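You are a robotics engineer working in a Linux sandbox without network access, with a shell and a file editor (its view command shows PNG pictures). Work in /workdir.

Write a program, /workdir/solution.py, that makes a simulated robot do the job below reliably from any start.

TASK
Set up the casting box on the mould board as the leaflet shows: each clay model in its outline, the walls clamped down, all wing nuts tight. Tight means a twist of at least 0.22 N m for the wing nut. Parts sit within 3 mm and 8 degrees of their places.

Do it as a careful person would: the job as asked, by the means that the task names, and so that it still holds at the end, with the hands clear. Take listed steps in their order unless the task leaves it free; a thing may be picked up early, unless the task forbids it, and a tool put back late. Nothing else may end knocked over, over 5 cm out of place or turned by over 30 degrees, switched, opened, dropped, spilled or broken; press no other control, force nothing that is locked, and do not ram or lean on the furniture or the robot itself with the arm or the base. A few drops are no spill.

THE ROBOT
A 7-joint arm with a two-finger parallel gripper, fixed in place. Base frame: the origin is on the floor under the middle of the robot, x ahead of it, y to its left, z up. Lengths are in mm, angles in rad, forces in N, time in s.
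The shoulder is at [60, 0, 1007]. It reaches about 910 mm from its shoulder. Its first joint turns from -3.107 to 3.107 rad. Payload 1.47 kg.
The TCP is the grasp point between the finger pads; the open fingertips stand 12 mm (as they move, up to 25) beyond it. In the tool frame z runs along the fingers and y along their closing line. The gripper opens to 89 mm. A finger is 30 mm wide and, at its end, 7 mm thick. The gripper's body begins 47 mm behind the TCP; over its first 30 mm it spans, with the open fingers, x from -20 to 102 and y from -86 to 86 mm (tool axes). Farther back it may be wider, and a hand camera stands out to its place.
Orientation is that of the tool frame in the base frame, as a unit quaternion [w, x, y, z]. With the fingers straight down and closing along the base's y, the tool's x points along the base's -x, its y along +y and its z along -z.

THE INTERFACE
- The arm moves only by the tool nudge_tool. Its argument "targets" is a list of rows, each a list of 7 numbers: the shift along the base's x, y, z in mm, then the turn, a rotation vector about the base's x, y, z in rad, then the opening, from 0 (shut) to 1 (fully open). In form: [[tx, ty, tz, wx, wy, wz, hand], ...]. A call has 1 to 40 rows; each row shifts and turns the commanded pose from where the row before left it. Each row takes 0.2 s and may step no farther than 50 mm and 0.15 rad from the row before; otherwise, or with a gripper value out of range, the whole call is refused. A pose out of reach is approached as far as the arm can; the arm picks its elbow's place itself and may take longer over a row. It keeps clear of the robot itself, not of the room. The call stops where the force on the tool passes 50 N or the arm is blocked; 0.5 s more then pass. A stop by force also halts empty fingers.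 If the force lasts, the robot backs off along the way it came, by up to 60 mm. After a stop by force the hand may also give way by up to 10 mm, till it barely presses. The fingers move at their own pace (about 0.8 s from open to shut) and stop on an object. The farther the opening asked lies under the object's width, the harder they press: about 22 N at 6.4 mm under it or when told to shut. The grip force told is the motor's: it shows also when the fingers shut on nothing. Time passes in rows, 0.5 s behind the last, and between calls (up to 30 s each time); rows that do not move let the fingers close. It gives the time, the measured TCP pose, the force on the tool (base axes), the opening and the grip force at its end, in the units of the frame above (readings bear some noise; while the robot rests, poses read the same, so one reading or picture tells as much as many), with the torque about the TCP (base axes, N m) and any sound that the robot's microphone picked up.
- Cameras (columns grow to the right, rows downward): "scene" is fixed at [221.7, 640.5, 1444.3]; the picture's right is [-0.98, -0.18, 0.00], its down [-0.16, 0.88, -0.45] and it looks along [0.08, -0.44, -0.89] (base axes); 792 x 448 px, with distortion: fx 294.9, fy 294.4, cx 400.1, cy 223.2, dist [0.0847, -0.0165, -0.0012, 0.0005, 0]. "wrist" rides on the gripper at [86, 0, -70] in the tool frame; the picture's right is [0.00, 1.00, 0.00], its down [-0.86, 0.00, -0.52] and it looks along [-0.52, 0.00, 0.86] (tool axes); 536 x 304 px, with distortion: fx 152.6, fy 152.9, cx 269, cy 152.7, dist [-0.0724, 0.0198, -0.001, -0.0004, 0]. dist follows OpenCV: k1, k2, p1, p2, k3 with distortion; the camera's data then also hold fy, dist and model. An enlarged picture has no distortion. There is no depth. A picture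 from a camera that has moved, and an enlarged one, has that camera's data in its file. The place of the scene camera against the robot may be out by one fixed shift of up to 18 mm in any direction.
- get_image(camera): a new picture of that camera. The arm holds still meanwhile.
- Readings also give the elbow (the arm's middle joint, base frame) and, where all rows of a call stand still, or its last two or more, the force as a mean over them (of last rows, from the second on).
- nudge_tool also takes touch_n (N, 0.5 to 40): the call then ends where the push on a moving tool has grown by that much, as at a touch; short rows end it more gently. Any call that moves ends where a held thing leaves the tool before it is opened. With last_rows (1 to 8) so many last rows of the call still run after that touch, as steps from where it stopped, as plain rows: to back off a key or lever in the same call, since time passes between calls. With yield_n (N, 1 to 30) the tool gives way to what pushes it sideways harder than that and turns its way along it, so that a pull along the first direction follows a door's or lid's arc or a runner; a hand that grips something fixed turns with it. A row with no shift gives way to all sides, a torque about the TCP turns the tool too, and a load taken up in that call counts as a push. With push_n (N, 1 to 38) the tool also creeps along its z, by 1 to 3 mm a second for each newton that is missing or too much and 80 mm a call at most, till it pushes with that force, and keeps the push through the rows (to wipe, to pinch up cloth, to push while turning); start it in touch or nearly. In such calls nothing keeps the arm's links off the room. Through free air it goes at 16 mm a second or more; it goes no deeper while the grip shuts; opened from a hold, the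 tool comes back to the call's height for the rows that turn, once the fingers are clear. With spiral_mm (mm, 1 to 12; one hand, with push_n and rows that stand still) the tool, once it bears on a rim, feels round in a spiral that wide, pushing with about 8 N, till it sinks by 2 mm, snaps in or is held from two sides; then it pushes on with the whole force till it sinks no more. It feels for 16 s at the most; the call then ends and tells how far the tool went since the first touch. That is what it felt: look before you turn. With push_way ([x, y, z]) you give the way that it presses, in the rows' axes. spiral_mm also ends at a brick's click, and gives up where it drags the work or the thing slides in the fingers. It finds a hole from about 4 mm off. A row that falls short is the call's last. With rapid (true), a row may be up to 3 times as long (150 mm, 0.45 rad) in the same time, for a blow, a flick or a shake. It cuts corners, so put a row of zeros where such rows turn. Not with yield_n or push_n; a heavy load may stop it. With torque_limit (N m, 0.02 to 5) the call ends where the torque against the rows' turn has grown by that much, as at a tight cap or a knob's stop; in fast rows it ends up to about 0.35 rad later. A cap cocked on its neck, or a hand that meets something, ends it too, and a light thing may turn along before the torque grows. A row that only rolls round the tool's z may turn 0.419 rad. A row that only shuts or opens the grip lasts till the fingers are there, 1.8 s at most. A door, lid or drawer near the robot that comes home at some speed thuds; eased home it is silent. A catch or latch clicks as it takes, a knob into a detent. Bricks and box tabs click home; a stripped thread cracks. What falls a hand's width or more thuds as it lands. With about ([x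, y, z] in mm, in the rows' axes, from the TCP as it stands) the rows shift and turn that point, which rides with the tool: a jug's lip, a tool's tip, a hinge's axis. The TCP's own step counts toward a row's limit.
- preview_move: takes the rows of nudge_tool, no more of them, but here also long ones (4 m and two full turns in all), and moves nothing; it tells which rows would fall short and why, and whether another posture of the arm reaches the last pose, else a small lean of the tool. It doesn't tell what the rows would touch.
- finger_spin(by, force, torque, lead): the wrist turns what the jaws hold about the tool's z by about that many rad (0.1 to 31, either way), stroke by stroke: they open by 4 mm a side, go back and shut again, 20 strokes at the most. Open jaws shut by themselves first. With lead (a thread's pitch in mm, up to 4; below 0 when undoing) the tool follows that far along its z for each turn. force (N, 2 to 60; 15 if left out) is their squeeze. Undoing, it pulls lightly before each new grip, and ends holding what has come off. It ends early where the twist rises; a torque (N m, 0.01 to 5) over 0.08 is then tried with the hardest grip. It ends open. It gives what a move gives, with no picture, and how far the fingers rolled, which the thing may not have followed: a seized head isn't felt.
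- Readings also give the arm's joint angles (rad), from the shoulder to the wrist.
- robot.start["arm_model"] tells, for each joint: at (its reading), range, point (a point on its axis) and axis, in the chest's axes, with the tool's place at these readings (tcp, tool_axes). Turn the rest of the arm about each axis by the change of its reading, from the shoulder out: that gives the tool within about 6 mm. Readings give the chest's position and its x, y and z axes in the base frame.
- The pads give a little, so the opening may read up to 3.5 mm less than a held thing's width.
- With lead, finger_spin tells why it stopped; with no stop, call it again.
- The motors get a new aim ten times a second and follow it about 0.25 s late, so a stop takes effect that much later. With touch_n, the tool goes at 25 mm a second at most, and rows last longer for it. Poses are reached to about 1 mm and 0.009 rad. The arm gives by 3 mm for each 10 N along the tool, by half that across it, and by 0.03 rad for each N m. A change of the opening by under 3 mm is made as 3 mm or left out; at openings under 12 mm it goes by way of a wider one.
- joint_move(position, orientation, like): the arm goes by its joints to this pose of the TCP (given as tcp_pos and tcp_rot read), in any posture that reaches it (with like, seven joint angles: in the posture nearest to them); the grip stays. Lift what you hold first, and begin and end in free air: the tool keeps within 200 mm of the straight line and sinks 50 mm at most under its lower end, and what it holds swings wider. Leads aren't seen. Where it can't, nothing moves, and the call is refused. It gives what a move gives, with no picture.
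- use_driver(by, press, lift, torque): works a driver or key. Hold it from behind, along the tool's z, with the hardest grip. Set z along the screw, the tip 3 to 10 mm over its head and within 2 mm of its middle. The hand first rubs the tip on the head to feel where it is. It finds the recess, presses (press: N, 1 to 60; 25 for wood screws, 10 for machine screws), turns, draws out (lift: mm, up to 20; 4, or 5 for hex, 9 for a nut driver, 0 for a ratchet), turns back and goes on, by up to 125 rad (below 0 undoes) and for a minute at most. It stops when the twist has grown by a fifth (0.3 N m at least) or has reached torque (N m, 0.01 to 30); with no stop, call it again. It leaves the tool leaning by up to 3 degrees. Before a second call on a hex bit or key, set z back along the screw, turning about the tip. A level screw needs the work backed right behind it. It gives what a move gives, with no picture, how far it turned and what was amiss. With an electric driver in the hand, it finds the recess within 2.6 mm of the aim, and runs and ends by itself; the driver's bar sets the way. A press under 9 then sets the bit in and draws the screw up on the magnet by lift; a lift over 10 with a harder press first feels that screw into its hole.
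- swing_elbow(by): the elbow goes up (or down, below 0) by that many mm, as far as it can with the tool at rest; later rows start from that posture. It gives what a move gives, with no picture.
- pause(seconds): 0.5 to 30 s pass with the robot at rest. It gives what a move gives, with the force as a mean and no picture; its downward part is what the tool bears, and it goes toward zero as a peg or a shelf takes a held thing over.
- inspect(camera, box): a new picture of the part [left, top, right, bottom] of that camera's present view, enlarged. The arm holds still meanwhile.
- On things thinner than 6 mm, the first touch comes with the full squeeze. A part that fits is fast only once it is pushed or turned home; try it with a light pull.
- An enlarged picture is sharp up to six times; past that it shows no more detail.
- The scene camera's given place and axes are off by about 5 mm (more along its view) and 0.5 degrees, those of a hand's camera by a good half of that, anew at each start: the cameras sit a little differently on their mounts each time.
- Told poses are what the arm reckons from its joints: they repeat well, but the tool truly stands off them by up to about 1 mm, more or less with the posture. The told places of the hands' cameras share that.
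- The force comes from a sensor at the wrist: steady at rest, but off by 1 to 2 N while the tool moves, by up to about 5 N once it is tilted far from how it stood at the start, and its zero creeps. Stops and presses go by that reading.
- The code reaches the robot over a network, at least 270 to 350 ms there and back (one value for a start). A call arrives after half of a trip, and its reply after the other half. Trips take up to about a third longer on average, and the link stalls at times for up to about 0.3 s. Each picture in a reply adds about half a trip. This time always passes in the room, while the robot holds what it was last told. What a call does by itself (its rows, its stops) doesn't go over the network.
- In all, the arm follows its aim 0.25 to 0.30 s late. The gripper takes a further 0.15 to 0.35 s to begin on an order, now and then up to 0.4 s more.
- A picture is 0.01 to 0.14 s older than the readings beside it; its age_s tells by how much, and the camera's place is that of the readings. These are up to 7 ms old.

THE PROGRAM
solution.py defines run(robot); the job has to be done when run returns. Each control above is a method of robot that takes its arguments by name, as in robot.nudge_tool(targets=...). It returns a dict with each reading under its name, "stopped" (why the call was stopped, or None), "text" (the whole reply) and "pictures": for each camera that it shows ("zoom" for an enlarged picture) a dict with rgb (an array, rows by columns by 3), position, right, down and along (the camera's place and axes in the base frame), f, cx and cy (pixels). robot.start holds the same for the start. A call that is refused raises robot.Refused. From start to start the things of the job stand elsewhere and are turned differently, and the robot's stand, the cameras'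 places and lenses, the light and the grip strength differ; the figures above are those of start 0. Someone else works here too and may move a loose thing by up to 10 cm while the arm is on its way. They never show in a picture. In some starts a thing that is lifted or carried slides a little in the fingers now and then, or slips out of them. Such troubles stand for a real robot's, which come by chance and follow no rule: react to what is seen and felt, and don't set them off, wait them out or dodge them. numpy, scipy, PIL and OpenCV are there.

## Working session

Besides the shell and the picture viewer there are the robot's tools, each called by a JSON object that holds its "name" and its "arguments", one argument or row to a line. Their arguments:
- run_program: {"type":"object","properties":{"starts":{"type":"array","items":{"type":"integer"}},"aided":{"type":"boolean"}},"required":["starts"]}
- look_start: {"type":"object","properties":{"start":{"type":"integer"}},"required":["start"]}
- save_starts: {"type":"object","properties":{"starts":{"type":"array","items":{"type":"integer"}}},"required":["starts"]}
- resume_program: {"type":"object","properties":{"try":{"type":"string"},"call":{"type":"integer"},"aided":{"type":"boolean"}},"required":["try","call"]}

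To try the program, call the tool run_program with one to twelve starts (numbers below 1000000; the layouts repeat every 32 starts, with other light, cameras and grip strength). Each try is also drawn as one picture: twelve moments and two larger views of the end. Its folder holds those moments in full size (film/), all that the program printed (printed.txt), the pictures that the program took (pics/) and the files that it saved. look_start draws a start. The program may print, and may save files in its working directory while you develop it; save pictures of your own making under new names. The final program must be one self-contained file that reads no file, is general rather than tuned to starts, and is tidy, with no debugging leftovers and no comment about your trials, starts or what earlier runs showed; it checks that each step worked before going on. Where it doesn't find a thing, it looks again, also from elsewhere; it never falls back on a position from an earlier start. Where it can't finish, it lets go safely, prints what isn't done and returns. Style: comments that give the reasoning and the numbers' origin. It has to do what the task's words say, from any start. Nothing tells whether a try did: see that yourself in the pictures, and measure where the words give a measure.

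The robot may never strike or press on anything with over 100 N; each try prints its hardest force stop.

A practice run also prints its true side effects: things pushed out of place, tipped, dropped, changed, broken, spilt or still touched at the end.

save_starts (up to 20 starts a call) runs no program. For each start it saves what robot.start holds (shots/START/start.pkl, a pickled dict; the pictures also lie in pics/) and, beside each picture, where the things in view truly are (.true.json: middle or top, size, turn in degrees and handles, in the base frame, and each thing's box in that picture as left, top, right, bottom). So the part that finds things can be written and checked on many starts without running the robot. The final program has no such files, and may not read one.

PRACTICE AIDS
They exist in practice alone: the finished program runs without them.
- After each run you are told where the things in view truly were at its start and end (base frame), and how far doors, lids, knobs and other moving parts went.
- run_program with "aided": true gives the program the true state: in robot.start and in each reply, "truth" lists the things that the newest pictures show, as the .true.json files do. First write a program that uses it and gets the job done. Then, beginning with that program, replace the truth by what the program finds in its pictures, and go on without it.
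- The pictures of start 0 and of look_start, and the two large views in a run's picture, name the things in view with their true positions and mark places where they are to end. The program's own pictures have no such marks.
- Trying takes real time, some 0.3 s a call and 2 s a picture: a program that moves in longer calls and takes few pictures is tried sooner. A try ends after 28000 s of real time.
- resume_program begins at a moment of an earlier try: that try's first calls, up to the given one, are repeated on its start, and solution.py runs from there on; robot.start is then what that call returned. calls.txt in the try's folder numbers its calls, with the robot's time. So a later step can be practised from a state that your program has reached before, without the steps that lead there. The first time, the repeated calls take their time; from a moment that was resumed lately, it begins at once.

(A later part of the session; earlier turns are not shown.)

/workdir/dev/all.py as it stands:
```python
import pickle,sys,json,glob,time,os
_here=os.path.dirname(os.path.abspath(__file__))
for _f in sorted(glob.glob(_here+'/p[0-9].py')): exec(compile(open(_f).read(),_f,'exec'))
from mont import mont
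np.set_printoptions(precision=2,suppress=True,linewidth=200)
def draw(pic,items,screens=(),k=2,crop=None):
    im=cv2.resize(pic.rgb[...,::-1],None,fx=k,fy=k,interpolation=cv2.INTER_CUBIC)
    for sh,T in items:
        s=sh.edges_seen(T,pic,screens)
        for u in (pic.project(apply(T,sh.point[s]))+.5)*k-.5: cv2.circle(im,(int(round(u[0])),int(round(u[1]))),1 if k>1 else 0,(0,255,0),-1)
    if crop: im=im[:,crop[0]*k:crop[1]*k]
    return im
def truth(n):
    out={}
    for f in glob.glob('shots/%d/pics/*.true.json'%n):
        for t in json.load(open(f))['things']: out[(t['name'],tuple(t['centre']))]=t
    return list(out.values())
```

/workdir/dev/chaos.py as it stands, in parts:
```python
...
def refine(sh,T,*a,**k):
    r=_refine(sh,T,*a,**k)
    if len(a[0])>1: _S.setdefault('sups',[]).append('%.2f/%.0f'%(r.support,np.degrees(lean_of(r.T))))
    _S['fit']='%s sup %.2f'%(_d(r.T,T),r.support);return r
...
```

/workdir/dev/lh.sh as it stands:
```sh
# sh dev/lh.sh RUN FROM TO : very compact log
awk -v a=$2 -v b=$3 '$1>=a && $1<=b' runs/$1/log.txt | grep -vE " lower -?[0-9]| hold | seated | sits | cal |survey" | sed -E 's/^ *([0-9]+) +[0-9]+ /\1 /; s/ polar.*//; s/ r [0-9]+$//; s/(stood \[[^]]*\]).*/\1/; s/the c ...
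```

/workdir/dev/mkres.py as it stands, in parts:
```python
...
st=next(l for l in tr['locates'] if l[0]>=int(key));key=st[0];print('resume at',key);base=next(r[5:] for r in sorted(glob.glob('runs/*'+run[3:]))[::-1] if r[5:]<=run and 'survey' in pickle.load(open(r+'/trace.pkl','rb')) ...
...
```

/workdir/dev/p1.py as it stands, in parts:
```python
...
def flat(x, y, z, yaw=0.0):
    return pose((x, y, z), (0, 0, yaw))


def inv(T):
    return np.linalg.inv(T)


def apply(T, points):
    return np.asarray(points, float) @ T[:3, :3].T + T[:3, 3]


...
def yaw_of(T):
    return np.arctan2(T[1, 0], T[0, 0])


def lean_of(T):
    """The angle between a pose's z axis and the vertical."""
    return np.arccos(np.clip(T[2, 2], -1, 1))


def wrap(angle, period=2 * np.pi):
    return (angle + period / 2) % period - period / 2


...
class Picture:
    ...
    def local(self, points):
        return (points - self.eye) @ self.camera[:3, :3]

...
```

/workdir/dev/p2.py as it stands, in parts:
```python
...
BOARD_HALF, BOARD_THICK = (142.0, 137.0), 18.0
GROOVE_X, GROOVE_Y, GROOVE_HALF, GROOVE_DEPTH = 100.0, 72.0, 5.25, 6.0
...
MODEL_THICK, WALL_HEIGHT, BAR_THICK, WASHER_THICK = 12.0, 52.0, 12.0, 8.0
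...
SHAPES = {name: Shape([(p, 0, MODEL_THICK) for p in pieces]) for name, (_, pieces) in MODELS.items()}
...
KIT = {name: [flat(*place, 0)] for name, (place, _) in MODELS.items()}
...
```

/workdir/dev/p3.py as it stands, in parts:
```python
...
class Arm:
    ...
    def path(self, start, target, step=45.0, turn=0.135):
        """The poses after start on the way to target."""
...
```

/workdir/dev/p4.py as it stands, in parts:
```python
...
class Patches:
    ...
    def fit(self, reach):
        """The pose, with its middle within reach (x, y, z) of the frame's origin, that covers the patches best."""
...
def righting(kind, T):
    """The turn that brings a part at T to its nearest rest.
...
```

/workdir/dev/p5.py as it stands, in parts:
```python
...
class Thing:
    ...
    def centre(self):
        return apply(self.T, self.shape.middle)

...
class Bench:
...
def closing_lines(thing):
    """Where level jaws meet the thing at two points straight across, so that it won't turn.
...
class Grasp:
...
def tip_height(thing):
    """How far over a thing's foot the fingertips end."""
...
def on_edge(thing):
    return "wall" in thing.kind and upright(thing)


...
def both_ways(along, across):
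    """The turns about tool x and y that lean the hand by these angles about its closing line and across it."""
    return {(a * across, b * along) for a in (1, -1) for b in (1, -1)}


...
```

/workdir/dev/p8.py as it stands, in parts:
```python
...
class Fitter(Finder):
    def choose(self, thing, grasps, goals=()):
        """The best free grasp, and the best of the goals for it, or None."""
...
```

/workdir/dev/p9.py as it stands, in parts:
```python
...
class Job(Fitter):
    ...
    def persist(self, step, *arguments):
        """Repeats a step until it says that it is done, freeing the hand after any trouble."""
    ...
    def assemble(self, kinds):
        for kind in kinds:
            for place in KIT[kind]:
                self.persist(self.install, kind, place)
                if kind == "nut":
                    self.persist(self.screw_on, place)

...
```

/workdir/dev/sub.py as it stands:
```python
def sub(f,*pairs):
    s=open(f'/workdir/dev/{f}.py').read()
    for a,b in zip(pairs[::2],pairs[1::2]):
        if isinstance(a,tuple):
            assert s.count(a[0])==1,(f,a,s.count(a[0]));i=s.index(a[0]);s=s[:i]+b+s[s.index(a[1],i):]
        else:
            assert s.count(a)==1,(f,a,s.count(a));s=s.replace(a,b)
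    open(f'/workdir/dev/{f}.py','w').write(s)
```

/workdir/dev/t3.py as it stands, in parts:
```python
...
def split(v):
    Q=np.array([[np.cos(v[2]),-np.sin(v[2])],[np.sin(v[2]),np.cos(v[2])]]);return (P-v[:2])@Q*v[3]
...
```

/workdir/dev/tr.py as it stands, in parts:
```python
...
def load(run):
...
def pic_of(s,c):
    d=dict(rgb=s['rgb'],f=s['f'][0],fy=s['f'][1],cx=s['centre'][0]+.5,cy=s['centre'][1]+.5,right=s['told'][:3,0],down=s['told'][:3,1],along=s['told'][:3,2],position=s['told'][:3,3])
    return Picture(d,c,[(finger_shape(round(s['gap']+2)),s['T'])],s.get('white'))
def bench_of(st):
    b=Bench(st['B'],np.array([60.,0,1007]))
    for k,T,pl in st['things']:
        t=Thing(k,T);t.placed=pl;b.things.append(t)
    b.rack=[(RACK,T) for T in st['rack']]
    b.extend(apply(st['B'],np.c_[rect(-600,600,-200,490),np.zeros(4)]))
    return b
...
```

View /tmp/m.png

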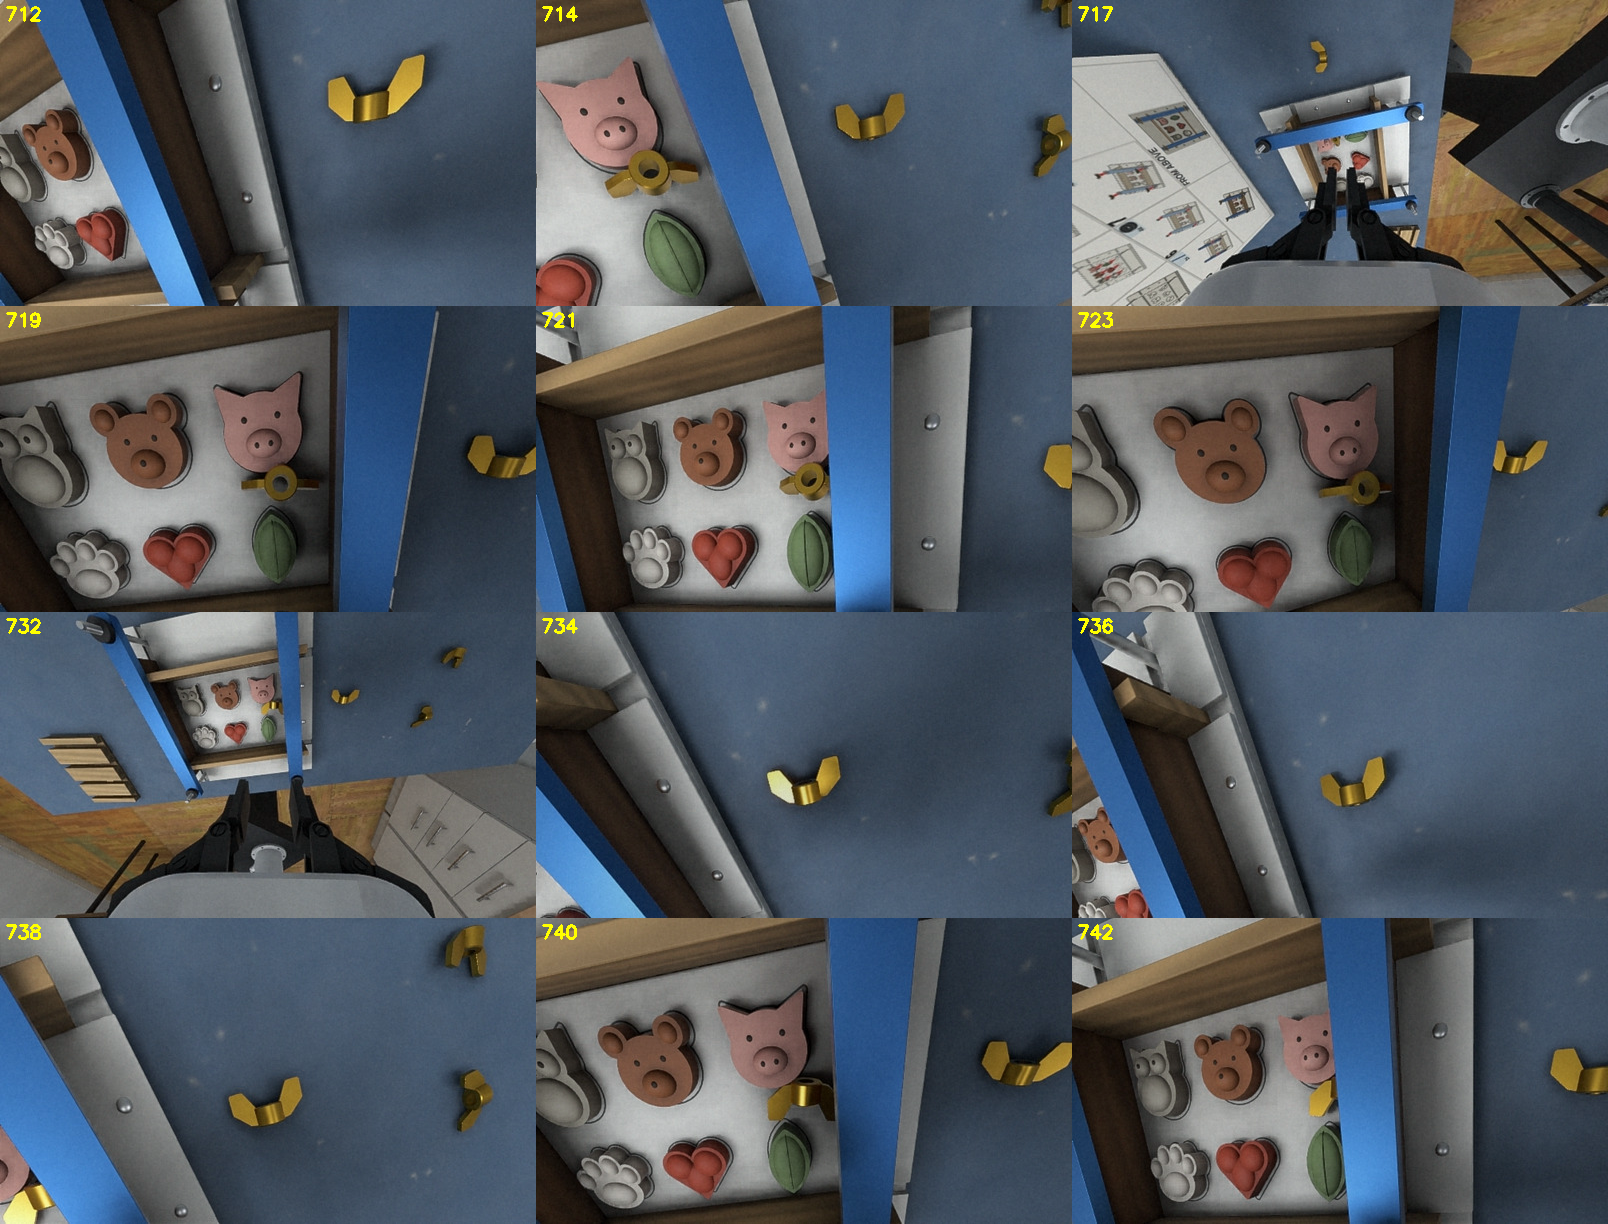

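```bash
cd /workdir && cat dev/tr.py; cat > dev/t_box.py <<'E'
from tr import *
def job(run,call):
    tr=pickle.load(open(f'runs/{run}/trace.pkl','rb'));c,idx,st=next(l for l in tr['locates'] if l[0]>=call);st={**tr['states']['survey'],**st}
    class R: pass
    r=R();r.start=pickle.load(open(f'shots/{int(run.split("start")[1])%32}/start.pkl','rb'));j=Job(r);j.bench=bench_of(st);return j,j.bench.things[idx]
def wing_grasps(thing,along,across):
    points,grasps=apply(thing.T,thing.shape.point),[]
    for station,turn in itertools.product((20,24,28,32),np.radians(range(0,360,15))):
      frame=flat(*thing.centre[:2],0,yaw_of(thing.T)+turn)@flat(station,0,0)
      x,y,z=(local:=apply(inv(frame),points))[np.abs(local[:,0])<17].T
      if len(x) and x.max()>-11:
        for tips in np.arange(max(thing.foot+1,z.min()-3),z.max()-3.5,3):
            u=z>tips-1
            for half,lean in itertools.product((0,np.pi),both_ways(along,across)):
                g=Grasp(thing,frame@flat(0,(y[u].max()+y[u].min())/2,tips-tip_height(thing),half),np.ptp(y[u]),0,lean,2);g.margin=0;g.info=(station,round(np.degrees(turn)),round(tips-thing.foot,1),round(g.width,1),round(x.max()+16,1));grasps.append(g)
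    return grasps
if __name__=='__main__':
  for run,call in (('040_start79',1044),('040_start80',1086),('041_start98',977)):
    j,t=job(run,call);print(run,t.kind,apply(inv(j.bench.board),t.centre))
    for lean in ((0,0),(0,.14),(0,.3)):
        G=wing_grasps(t,*lean);b=j.choose(t,G);print('  ',lean,len(G),b and b[0].info)
E
python3 dev/t_box.py
```

```text
from all import *
def load(run):
    tr=pickle.load(open(f'runs/{run}/trace.pkl','rb'))
    for s in tr['shots']:
        if 'jpg' in s: s['rgb']=cv2.imdecode(s['jpg'],1)
    if 'survey' not in tr['states'] and run>'035':
        b=load([r[5:] for r in sorted(glob.glob('runs/*'+run[3:])) if r[5:]<run][-1]);tr['states']['survey']=b['states']['survey']
        for s in tr['shots']: s['white']=b['shots'][0]['white']
        return tr
    st=tr['states'].get('survey')
    if st:
        p=pic_of(tr['shots'][0],st['c']);white=white_of(p,st['B'])
        for s in tr['shots']: s['white']=white
    return tr
def pic_of(s,c):
    d=dict(rgb=s['rgb'],f=s['f'][0],fy=s['f'][1],cx=s['centre'][0]+.5,cy=s['centre'][1]+.5,right=s['told'][:3,0],down=s['told'][:3,1],along=s['told'][:3,2],position=s['told'][:3,3])
    return Picture(d,c,[(finger_shape(round(s['gap']+2)),s['T'])],s.get('white'))
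def bench_of(st):
    b=Bench(st['B'],np.array([60.,0,1007]))
    for k,T,pl in st['things']:
        t=Thing(k,T);t.placed=pl;b.things.append(t)
    b.rack=[(RACK,T) for T in st['rack']]
    b.extend(apply(st['B'],np.c_[rect(-600,600,-200,490),np.zeros(4)]))
    return b
def sheet(ims,cols,path='/tmp/m.png'):
    h,w=ims[0].shape[:2];ims=[cv2.resize(i,(w,h)) for i in ims]
    while len(ims)%cols: ims.append(np.zeros_like(ims[0]))
    cv2.imwrite(path,np.vstack([np.hstack(ims[i:i+cols]) for i in range(0,len(ims),cols)]))
def label(im,t): cv2.putText(im,str(t),(5,20),0,0.6,(0,255,255),2);return im
040_start79 nut [ 62.44 -55.42   8.  ]
   (0, 0) 388 None
   (0, 0.14) 776 None
   (0, 0.3) 776 (20, 75, np.float64(7.0), np.float64(33.8), np.float64(11.4))
040_start80 nut [-24.54 -55.97   8.  ]
   (0, 0) 388 None
   (0, 0.14) 776 None
   (0, 0.3) 776 (24, 300, np.float64(11.4), np.float64(12.8), np.float64(11.3))
041_start98 nut [74.76  3.28  8.53]
   (0, 0) 388 None
   (0, 0.14) 776 None
   (0, 0.3) 776 (24, 315, np.float64(10.0), np.float64(29.8), np.float64(7.2))
```

```bash
cd /workdir && python3 - <<'E'
import sys; sys.path.insert(0,'dev')
from sub import sub
sub('p8','''        if (np.abs(way[:, :2]) < (GROOVE_X, GROOVE_Y + 20)).all(1).any():
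''','''        if (np.abs(way[:, :2]) < (BOARD_HALF[0] + 20, GROOVE_Y + 20)).all(1).any():
''','''            if fit.support > 0.5 and np.linalg.norm(off[:3]) < 2.3 and abs(off[5]) < 0.09:
''','''            # A seated wall gets 0.88 or more; one that leans in its groove still matches by half.
            if fit.support > (0.7 if thing.long else 0.5) and np.linalg.norm(off[:3]) < 2.3 and abs(off[5]) < 0.09:
''')
sub('p5','''    turn = righting(thing.kind, thing.T)
    if thing.askew and''','''    if on_edge(thing) and abs(thing.T[2, 0]) < 0.05:    # jaws that shut over its foot stand a leaning wall up
        wall = Thing(thing.kind, flat(*thing.T[:3, 3], yaw_of(thing.T)))
        grasps += [Grasp(wall, *line, play=5 + WALL_HEIGHT * lean_of(thing.T)) for line in closing_lines(wall)]
    turn = righting(thing.kind, thing.T)
    if thing.askew and''')
E
cat > /tmp/e.py <<'E'
def _main(j):
    j.persist(j.review)
    j.assemble(['long wall','short wall','bar'])
E
python3 dev/mkres.py 041_start83 550 /tmp/e.py; cat > dev/t_wall.py <<'E'
from tr import *
for run in sys.argv[1:]:
    tr=load(run);st=tr['states']['survey'];B=st['B'];out=[]
    calls=[int(l.split()[0]) for l in open(f'runs/{run}/log.txt') if ' review ' in l]
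    for s in tr['shots']:
        if s['kind'] or s['gap']<85: continue
        T=[(apply(inv(B),t['centre']),t) for t in s['truth'] or []]
        if any('short' in t['name'] and np.abs(c[:2]).max()<130 for c,t in T): continue
        for c,t in T:
            if 'long' in t['name'] and abs(c[0])<5 and abs(abs(c[1])-72)<10:
                f=refine(SHAPES['long wall'],B@flat(0,72*np.sign(c[1]),-6),[pic_of(s,st['c'])],(3,3,.2,.003,.003,.1),screens=Bench(B,np.zeros(3)).fixtures)
                if f.count>330: out.append((t['tilt'],round(float(f.support),2)))
    print(run,sorted(out))
E
python3 dev/t_wall.py $(cd runs; ls -d 04[01]_*) 2>&1 | cut -c1-400
```

```text
resume at 550
040_start71 []
040_start75 []
040_start77 [(0, 0.91), (0, 0.93)]
040_start78 []
040_start79 []
040_start80 [(0, 0.92), (0, 0.94)]
041_start71 []
041_start78 [(0, 0.91)]
041_start81 []
041_start82 [(0, 0.9), (0, 0.91)]
041_start83 [(0, 0.93), (0, 0.93), (0, 0.93), (0, 0.94), (19, 0.14), (19, 0.15), (19, 0.15), (19, 0.17), (19, 0.17), (19, 0.18), (19, 0.28), (19, 0.29), (19, 0.32), (19, 0.37), (19, 0.39), (19, 0.43), (19, 0.43), (19, 0.45), (19, 0.46), (19, 0.49), (19, 0.51), (19, 0.53), (19, 0.53), (19, 0.53), (19, 0.53), (19, 0.54), (19, 0.54), (19, 0.56), (19, 0.56), (19, 0.57), (20, 0.26), (20, 0.29), (20, 0.
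041_start98 [(0, 0.89), (0, 0.89), (0, 0.94), (0, 0.94), (0, 0.94), (0, 0.94)]
```

{"name": "resume_program", "arguments": {
  "try": "041_start83",
  "call": 550,
  "aided": true
}}

```text
start 83: the program ran to its end; ended at 2237 s after 269 calls; force stops 0; side effects: none; picture: runs/042_start83/film.png
truly, at the start (base frame, mm): owl model middle [448.0, -343.0, 749.0], turned 65.0 degrees; bear model middle [572.0, -473.0, 749.0], turned 102.0 degrees; pig model middle [627.0, -280.0, 748.0], turned -17.0 degrees; paw model middle [355.0, -338.0, 748.0], turned 82.0 degrees; heart model middle [277.0, -164.0, 748.0], turned 8.0 degrees; leaf model middle [300.0, -240.0, 748.0], turned -5.0 degrees; long mould wall middle [386.0, 285.0, 772.0], turned -93.0 degrees; short mould wall middle [294.0, 290.0, 772.0], turned -93.0 degrees; clamp bar middle [489.0, 282.0, 746.0], turned 88.0 degrees; long mould wall middle [432.0, 283.0, 772.0], turned -93.0 degrees; short mould wall middle [340.0, 288.0, 772.0], turned -93.0 degrees; clamp bar middle [602.0, 254.0, 746.0], turned 77.0 degrees; thick washer middle [700.0, -408.0, 744.0], turned -100.0 degrees; thick washer middle [462.0, -261.0, 744.0], turned 8.0 degrees; thick washer middle [475.0, -417.0, 744.0], turned 180.0 degrees; thick washer middle [329.0, -509.0, 744.0], turned 111.0 degrees
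truly, at the end (base frame, mm): owl model middle [473.0, 10.0, 767.0], turned -90.0 degrees; bear model middle [473.0, -49.0, 767.0], turned -90.0 degrees; pig model middle [473.0, -110.0, 766.0], turned -90.0 degrees; paw model middle [409.0, 10.0, 766.0], turned -90.0 degrees; heart model middle [407.0, -50.0, 766.0], turned -90.0 degrees; leaf model middle [408.0, -110.0, 766.0], turned -88.0 degrees; long mould wall middle [368.0, -50.0, 778.0], turned 90.0 degrees; short mould wall middle [440.0, 50.0, 778.0], turned -180.0 degrees; clamp bar middle [441.0, 51.0, 810.0], turned 0.0 degrees; long mould wall middle [512.0, -50.0, 778.0], turned 90.0 degrees; short mould wall middle [441.0, -150.0, 778.0], turned -180.0 degrees; clamp bar middle [441.0, -149.0, 810.0], turned 0.0 degrees; thick washer middle [700.0, -408.0, 744.0], turned -100.0 degrees; thick washer middle [462.0, -261.0, 744.0], turned 8.0 degrees; thick washer middle [475.0, -417.0, 744.0], turned 180.0 degrees; thick washer middle [329.0, -509.0, 744.0], turned 111.0 degrees
Trying again: the jaws shut to 0 mm, the short wall measures 0.
Trying again: a finger met something on the way down to the short wall.
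```

```bash
cd /workdir && sh dev/lh.sh 042_start83 0 2000 | grep -v -E "examine|review True" | cut -c1-100; cut -c1-150 /tmp/f3.txt | grep -v " ok " ; wc -l /tmp/f3.txt; grep -B12 -A6 "heart isn't" runs/041_start82/log.txt | cut -c1-130
```

```text
567 locate long wall True [505. -48 777] moved 1.8 lean 19 ASKEW merit [1.06, 1.01]
572 pick long wall w 8.6 gap 8.8 play 22.1
577 aside [671 188 885]
585 locate long wall True [360 -49 777] moved 1.1 lean 20 ASKEW merit [1.0, 0.96]
590 pick long wall w 8.6 gap 8.8 play 23.1
595 aside [ 338 -390 885]
604 locate long wall True [671 189 766] moved 0.4 lean 0 merit [1.32, 1.26]
609 pick long wall w 8.6 gap 8.8 play 7.0
616 == installed long wall
616 review False
621 == installed long wall
630 locate long wall True [ 338 -390 766] moved 0.5 lean 0 merit [1.31, 1.3]
635 pick long wall w 8.6 gap 8.8 play 7.0
643 == installed long wall
655 locate short wall True [ 465 -214 753] moved 1.2 lean 68 ASKEW merit [1.12, 1.06]
658 lower(pick) 2.4
660 FAILED the jaws shut to 0 mm, the short wall measures 0
670 locate short wall True [ 465 -216 752] moved 1.9 lean 69 ASKEW merit [1.13, 1.07]
678 lower(pick) 5.0
678 FAILED a finger met something on the way down to the short wall
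682 locate short wall True [ 608 -349 744] moved 0.2 lean 90 merit [1.33, 1.11]
692 pick short wall w 51 gap 51 play 6.0
696 aside [ 495 -496 824]
698 locate short wall True [ 495 -496 744] moved 0.4 lean 90 merit [1.29, 1.13]
705 pick short wall w 18 gap 18 play 1.8
714 stood [ 622 -405 766]
716 locate short wall True [ 624 -404 766] moved 1.6 lean 0 merit [1.34, 1.2]
721 pick short wall w 8.6 gap 8.8 play 7.0
728 == installed short wall
736 locate short wall True [ 465 -216 753] moved 0.5 lean 69 ASKEW merit [1.08, 1.03]
741 pick short wall w 51 gap 51 play 5.0
746 aside [ 604 -372 857]
754 locate short wall True [ 599. -401 744] moved 0.6 lean 90 merit [1.29, 1.28]
760 pick short wall w 18 gap 18 play 1.8
769 stood [ 505. -533. 766]
771 locate short wall True [ 504 -533 766] moved 0.4 lean 0 merit [1.34, 1.19]
776 pick short wall w 8.6 gap 8.8 play 7.0
784 == installed short wall
787 locate bar True [601 253 746] moved 0.5 lean 0 merit [1.11, 0.76]
792 pick bar w 24 gap 23 play 7.0
804 == installed bar
807 locate bar True [489 282 746] moved 0.6 lean 0 merit [1.11, 0.71]
812 pick bar w 24 gap 23 play 7.0
819 == installed bar
819 end, cpu 156
14 14 031_start69 FAILED the bar can't be taken where it lies('bar', 822, [-378.0, 243.0, -12.0], 11) ['aside owl', 'shove bar False', 'shove bar Fals
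31 11 031_start69 FAILED the bar can't be taken where it lies('bar', 917, [-378.0, 243.0, -12.0], 11) ['aside owl', 'aside bar', 'shove bar False', 's
42 /tmp/f3.txt
 142  351   ! nudge_tool {} stopped in row 10: the held thing left the tool; the commanded pose is now the measured one [] gap 0.0
 143  352 CHAOS drop heart row 11 at [127.2 153.3 124.7]
 144  353   FAILED the heart slipped out of the fingers
 154  370   examine [545. 106. 747.] True sups ['0.26/177', '0.55/179', '0.28/2', '0.55/1', '0.21/32', '0.39/34', '0.25/148', '0.3
 154  370 locate heart True [544.9 106.1 747. ] moved 21.0 lean 0 merit [1.18, 1.14] r 496
 154  370    truth [546.0, 106.0, 754.0] 35 [732.0, 777.0]
 157  380  review True
 162  394 pick heart w 40.5 gap 41.0 play 7.0 polar [-2.43, -0.0, -0.0] J3 -0.27
 165  405  hold [  6.7   0.4   8.   -0.5 -19.5   1.6] sup 0.76
 167  411   lower 3.4 True err [0.01, 0.32, 0.19]
 167  411  seated [-0.4  0.1 -0.6  0.   0.1  0.2] F [ 0.2 -0.6  0.5]
 175  425  sits heart False [-0.3 -0.  -0.5  1.6  0.9 -0.1] sup 0.67
 175  425   FAILED the heart isn't seen in its place
 185  442   examine [349. 258. 765.] True sups ['0.27/176', '0.49/179', '0.24/4', '0.49/1', '0.33/177', '0.52/180', '0.33/3', '0.5
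 185  442 locate heart True [348.4 259.3 769.6] moved 11.5 lean 21 ASKEW merit [1.29, 1.16] r 388
 185  442    truth [349.0, 260.0, 771.0] 21 [753.0, 788.0]
 190  460 pick heart w 40.4 gap 39.6 play 5.0 polar [-0.87, -0.0, -0.0] J3 0.50
 192  472   lower 23.8 True err [0.65, -0.12, 0.07]
 196  478  aside [440.9   8.3 862.4]
```

```bash
cd /workdir && python3 - <<'E'
import sys; sys.path.insert(0,'/workdir/dev')
from tr import *
seen={}
for f in sorted(glob.glob('runs/*/trace.pkl'))[::-1]:
    n=int(f.split('start')[1].split('/')[0])%32
    if n in seen or f<'runs/026': continue
    st=pickle.load(open(f,'rb'))['states'].get('survey')
    if st: seen[n]=st
for n,st in sorted(seen.items()):
    o=[]
    for k,T,_ in st['things']:
        c=apply(T,SHAPES[k].middle)-(60,0,0);r=np.hypot(*c[:2])
        if k in KIT and r>760: o.append((k,round(r))+((round(abs(np.degrees(wrap(yaw_of(T)-np.arctan2(c[1],c[0]),np.pi)))),) if k=='bar' else ()))
    print(n,st['B'][:2,3].round(),o)
E
ls /tmp/fail14.png
```

```text
0 [452. 311.] [('bar', 771, 76), ('leaf', 767)]
1 [346. 346.] []
2 [418. 347.] [('bar', 765, 20)]
3 [417. 276.] [('leaf', 822), ('pig', 797)]
4 [390.  50.] []
5 [439. -51.] []
6 [540. 100.] [('bar', 783, 61)]
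7 [453. 311.] [('nut', 804), ('washer', 764)]
8 [311. 382.] [('bar', 830, 41)]
9 [390.  50.] []
10 [440.   1.] []
11 [311. 453.] [('bar', 763, 63)]
12 [541. 100.] [('bar', 762, 55), ('leaf', 782)]
13 [311. 382.] []
14 [417. 346.] [('bar', 760, 81), ('paw', 824), ('heart', 792)]
15 [ 440. -100.] [('nut', 786)]
16 [417. 276.] [('washer', 770)]
17 [ 490. -150.] [('pig', 808)]
18 [389. 250.] [('bar', 777, 51)]
19 [440. -50.] []
/tmp/fail14.png
```

View /tmp/fail14.png

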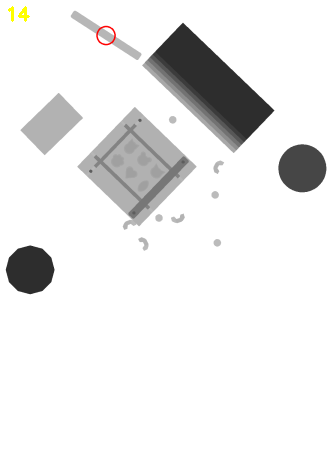

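```bash
cd /workdir && ls dev && cat mk.sh && wc -l dev/p?.py && awk 'length>120 {print FILENAME": "FNR": "length}' dev/p?.py
```

```text
all.py
bak1
bak2
bak3
bak4
bak5
base.py
boards.pkl
cal0.pkl
cal0.py
chaos.py
chaos_part.py
cs.sh
dbg.py
e1.py
e2.py
e3.py
e4.py
e5.py
e6.py
e7.py
ev.py
fake.py
fake2.py
fake3.py
lab.py
lab_part.py
labc.py
lg.sh
lh.sh
mkres.py
mkset.py
mont.py
nat.py
p1.py
p2.py
p3.py
p4.py
p5.py
p6.py
p7.py
p8.py
p9.py
s.sh
set.pkl
solution_026_dbg.py
sub.py
sv.py
t10.py
t11.py
t12.py
t13.py
t14.py
t15.py
t16.py
t17.py
t18.py
t19.py
t2.py
t20.py
t3.py
t4.py
t5.py
t6.py
t7.py
t8.py
t9.py
t_a.py
t_box.py
t_col.py
t_col2.py
t_dip.py
t_dip2.py
t_e1.py
t_exa.py
t_gate.py
t_h.py
t_hold.py
t_hull.py
t_land.py
t_lay.py
t_loc.py
t_m.py
t_n.py
t_o.py
t_pat.py
t_peg.py
t_plan.py
t_quick.py
t_r.py
t_s.py
t_seat.py
t_seg.py
t_sit.py
t_sit2.py
t_spot.py
t_stud.py
t_sur.py
t_tr.py
t_w.py
t_wall.py
t_x.py
tr.py
util.py
v1
x0.py
x1.py
x2.py
cd /workdir; cat dev/p[0-9].py ${1:+dev/$1.py} > solution.py; python3 -c "import solution"
   371 dev/p1.py
   134 dev/p2.py
   183 dev/p3.py
   321 dev/p4.py
   257 dev/p5.py
   181 dev/p6.py
   248 dev/p7.py
   391 dev/p8.py
   230 dev/p9.py
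  2316 total
```

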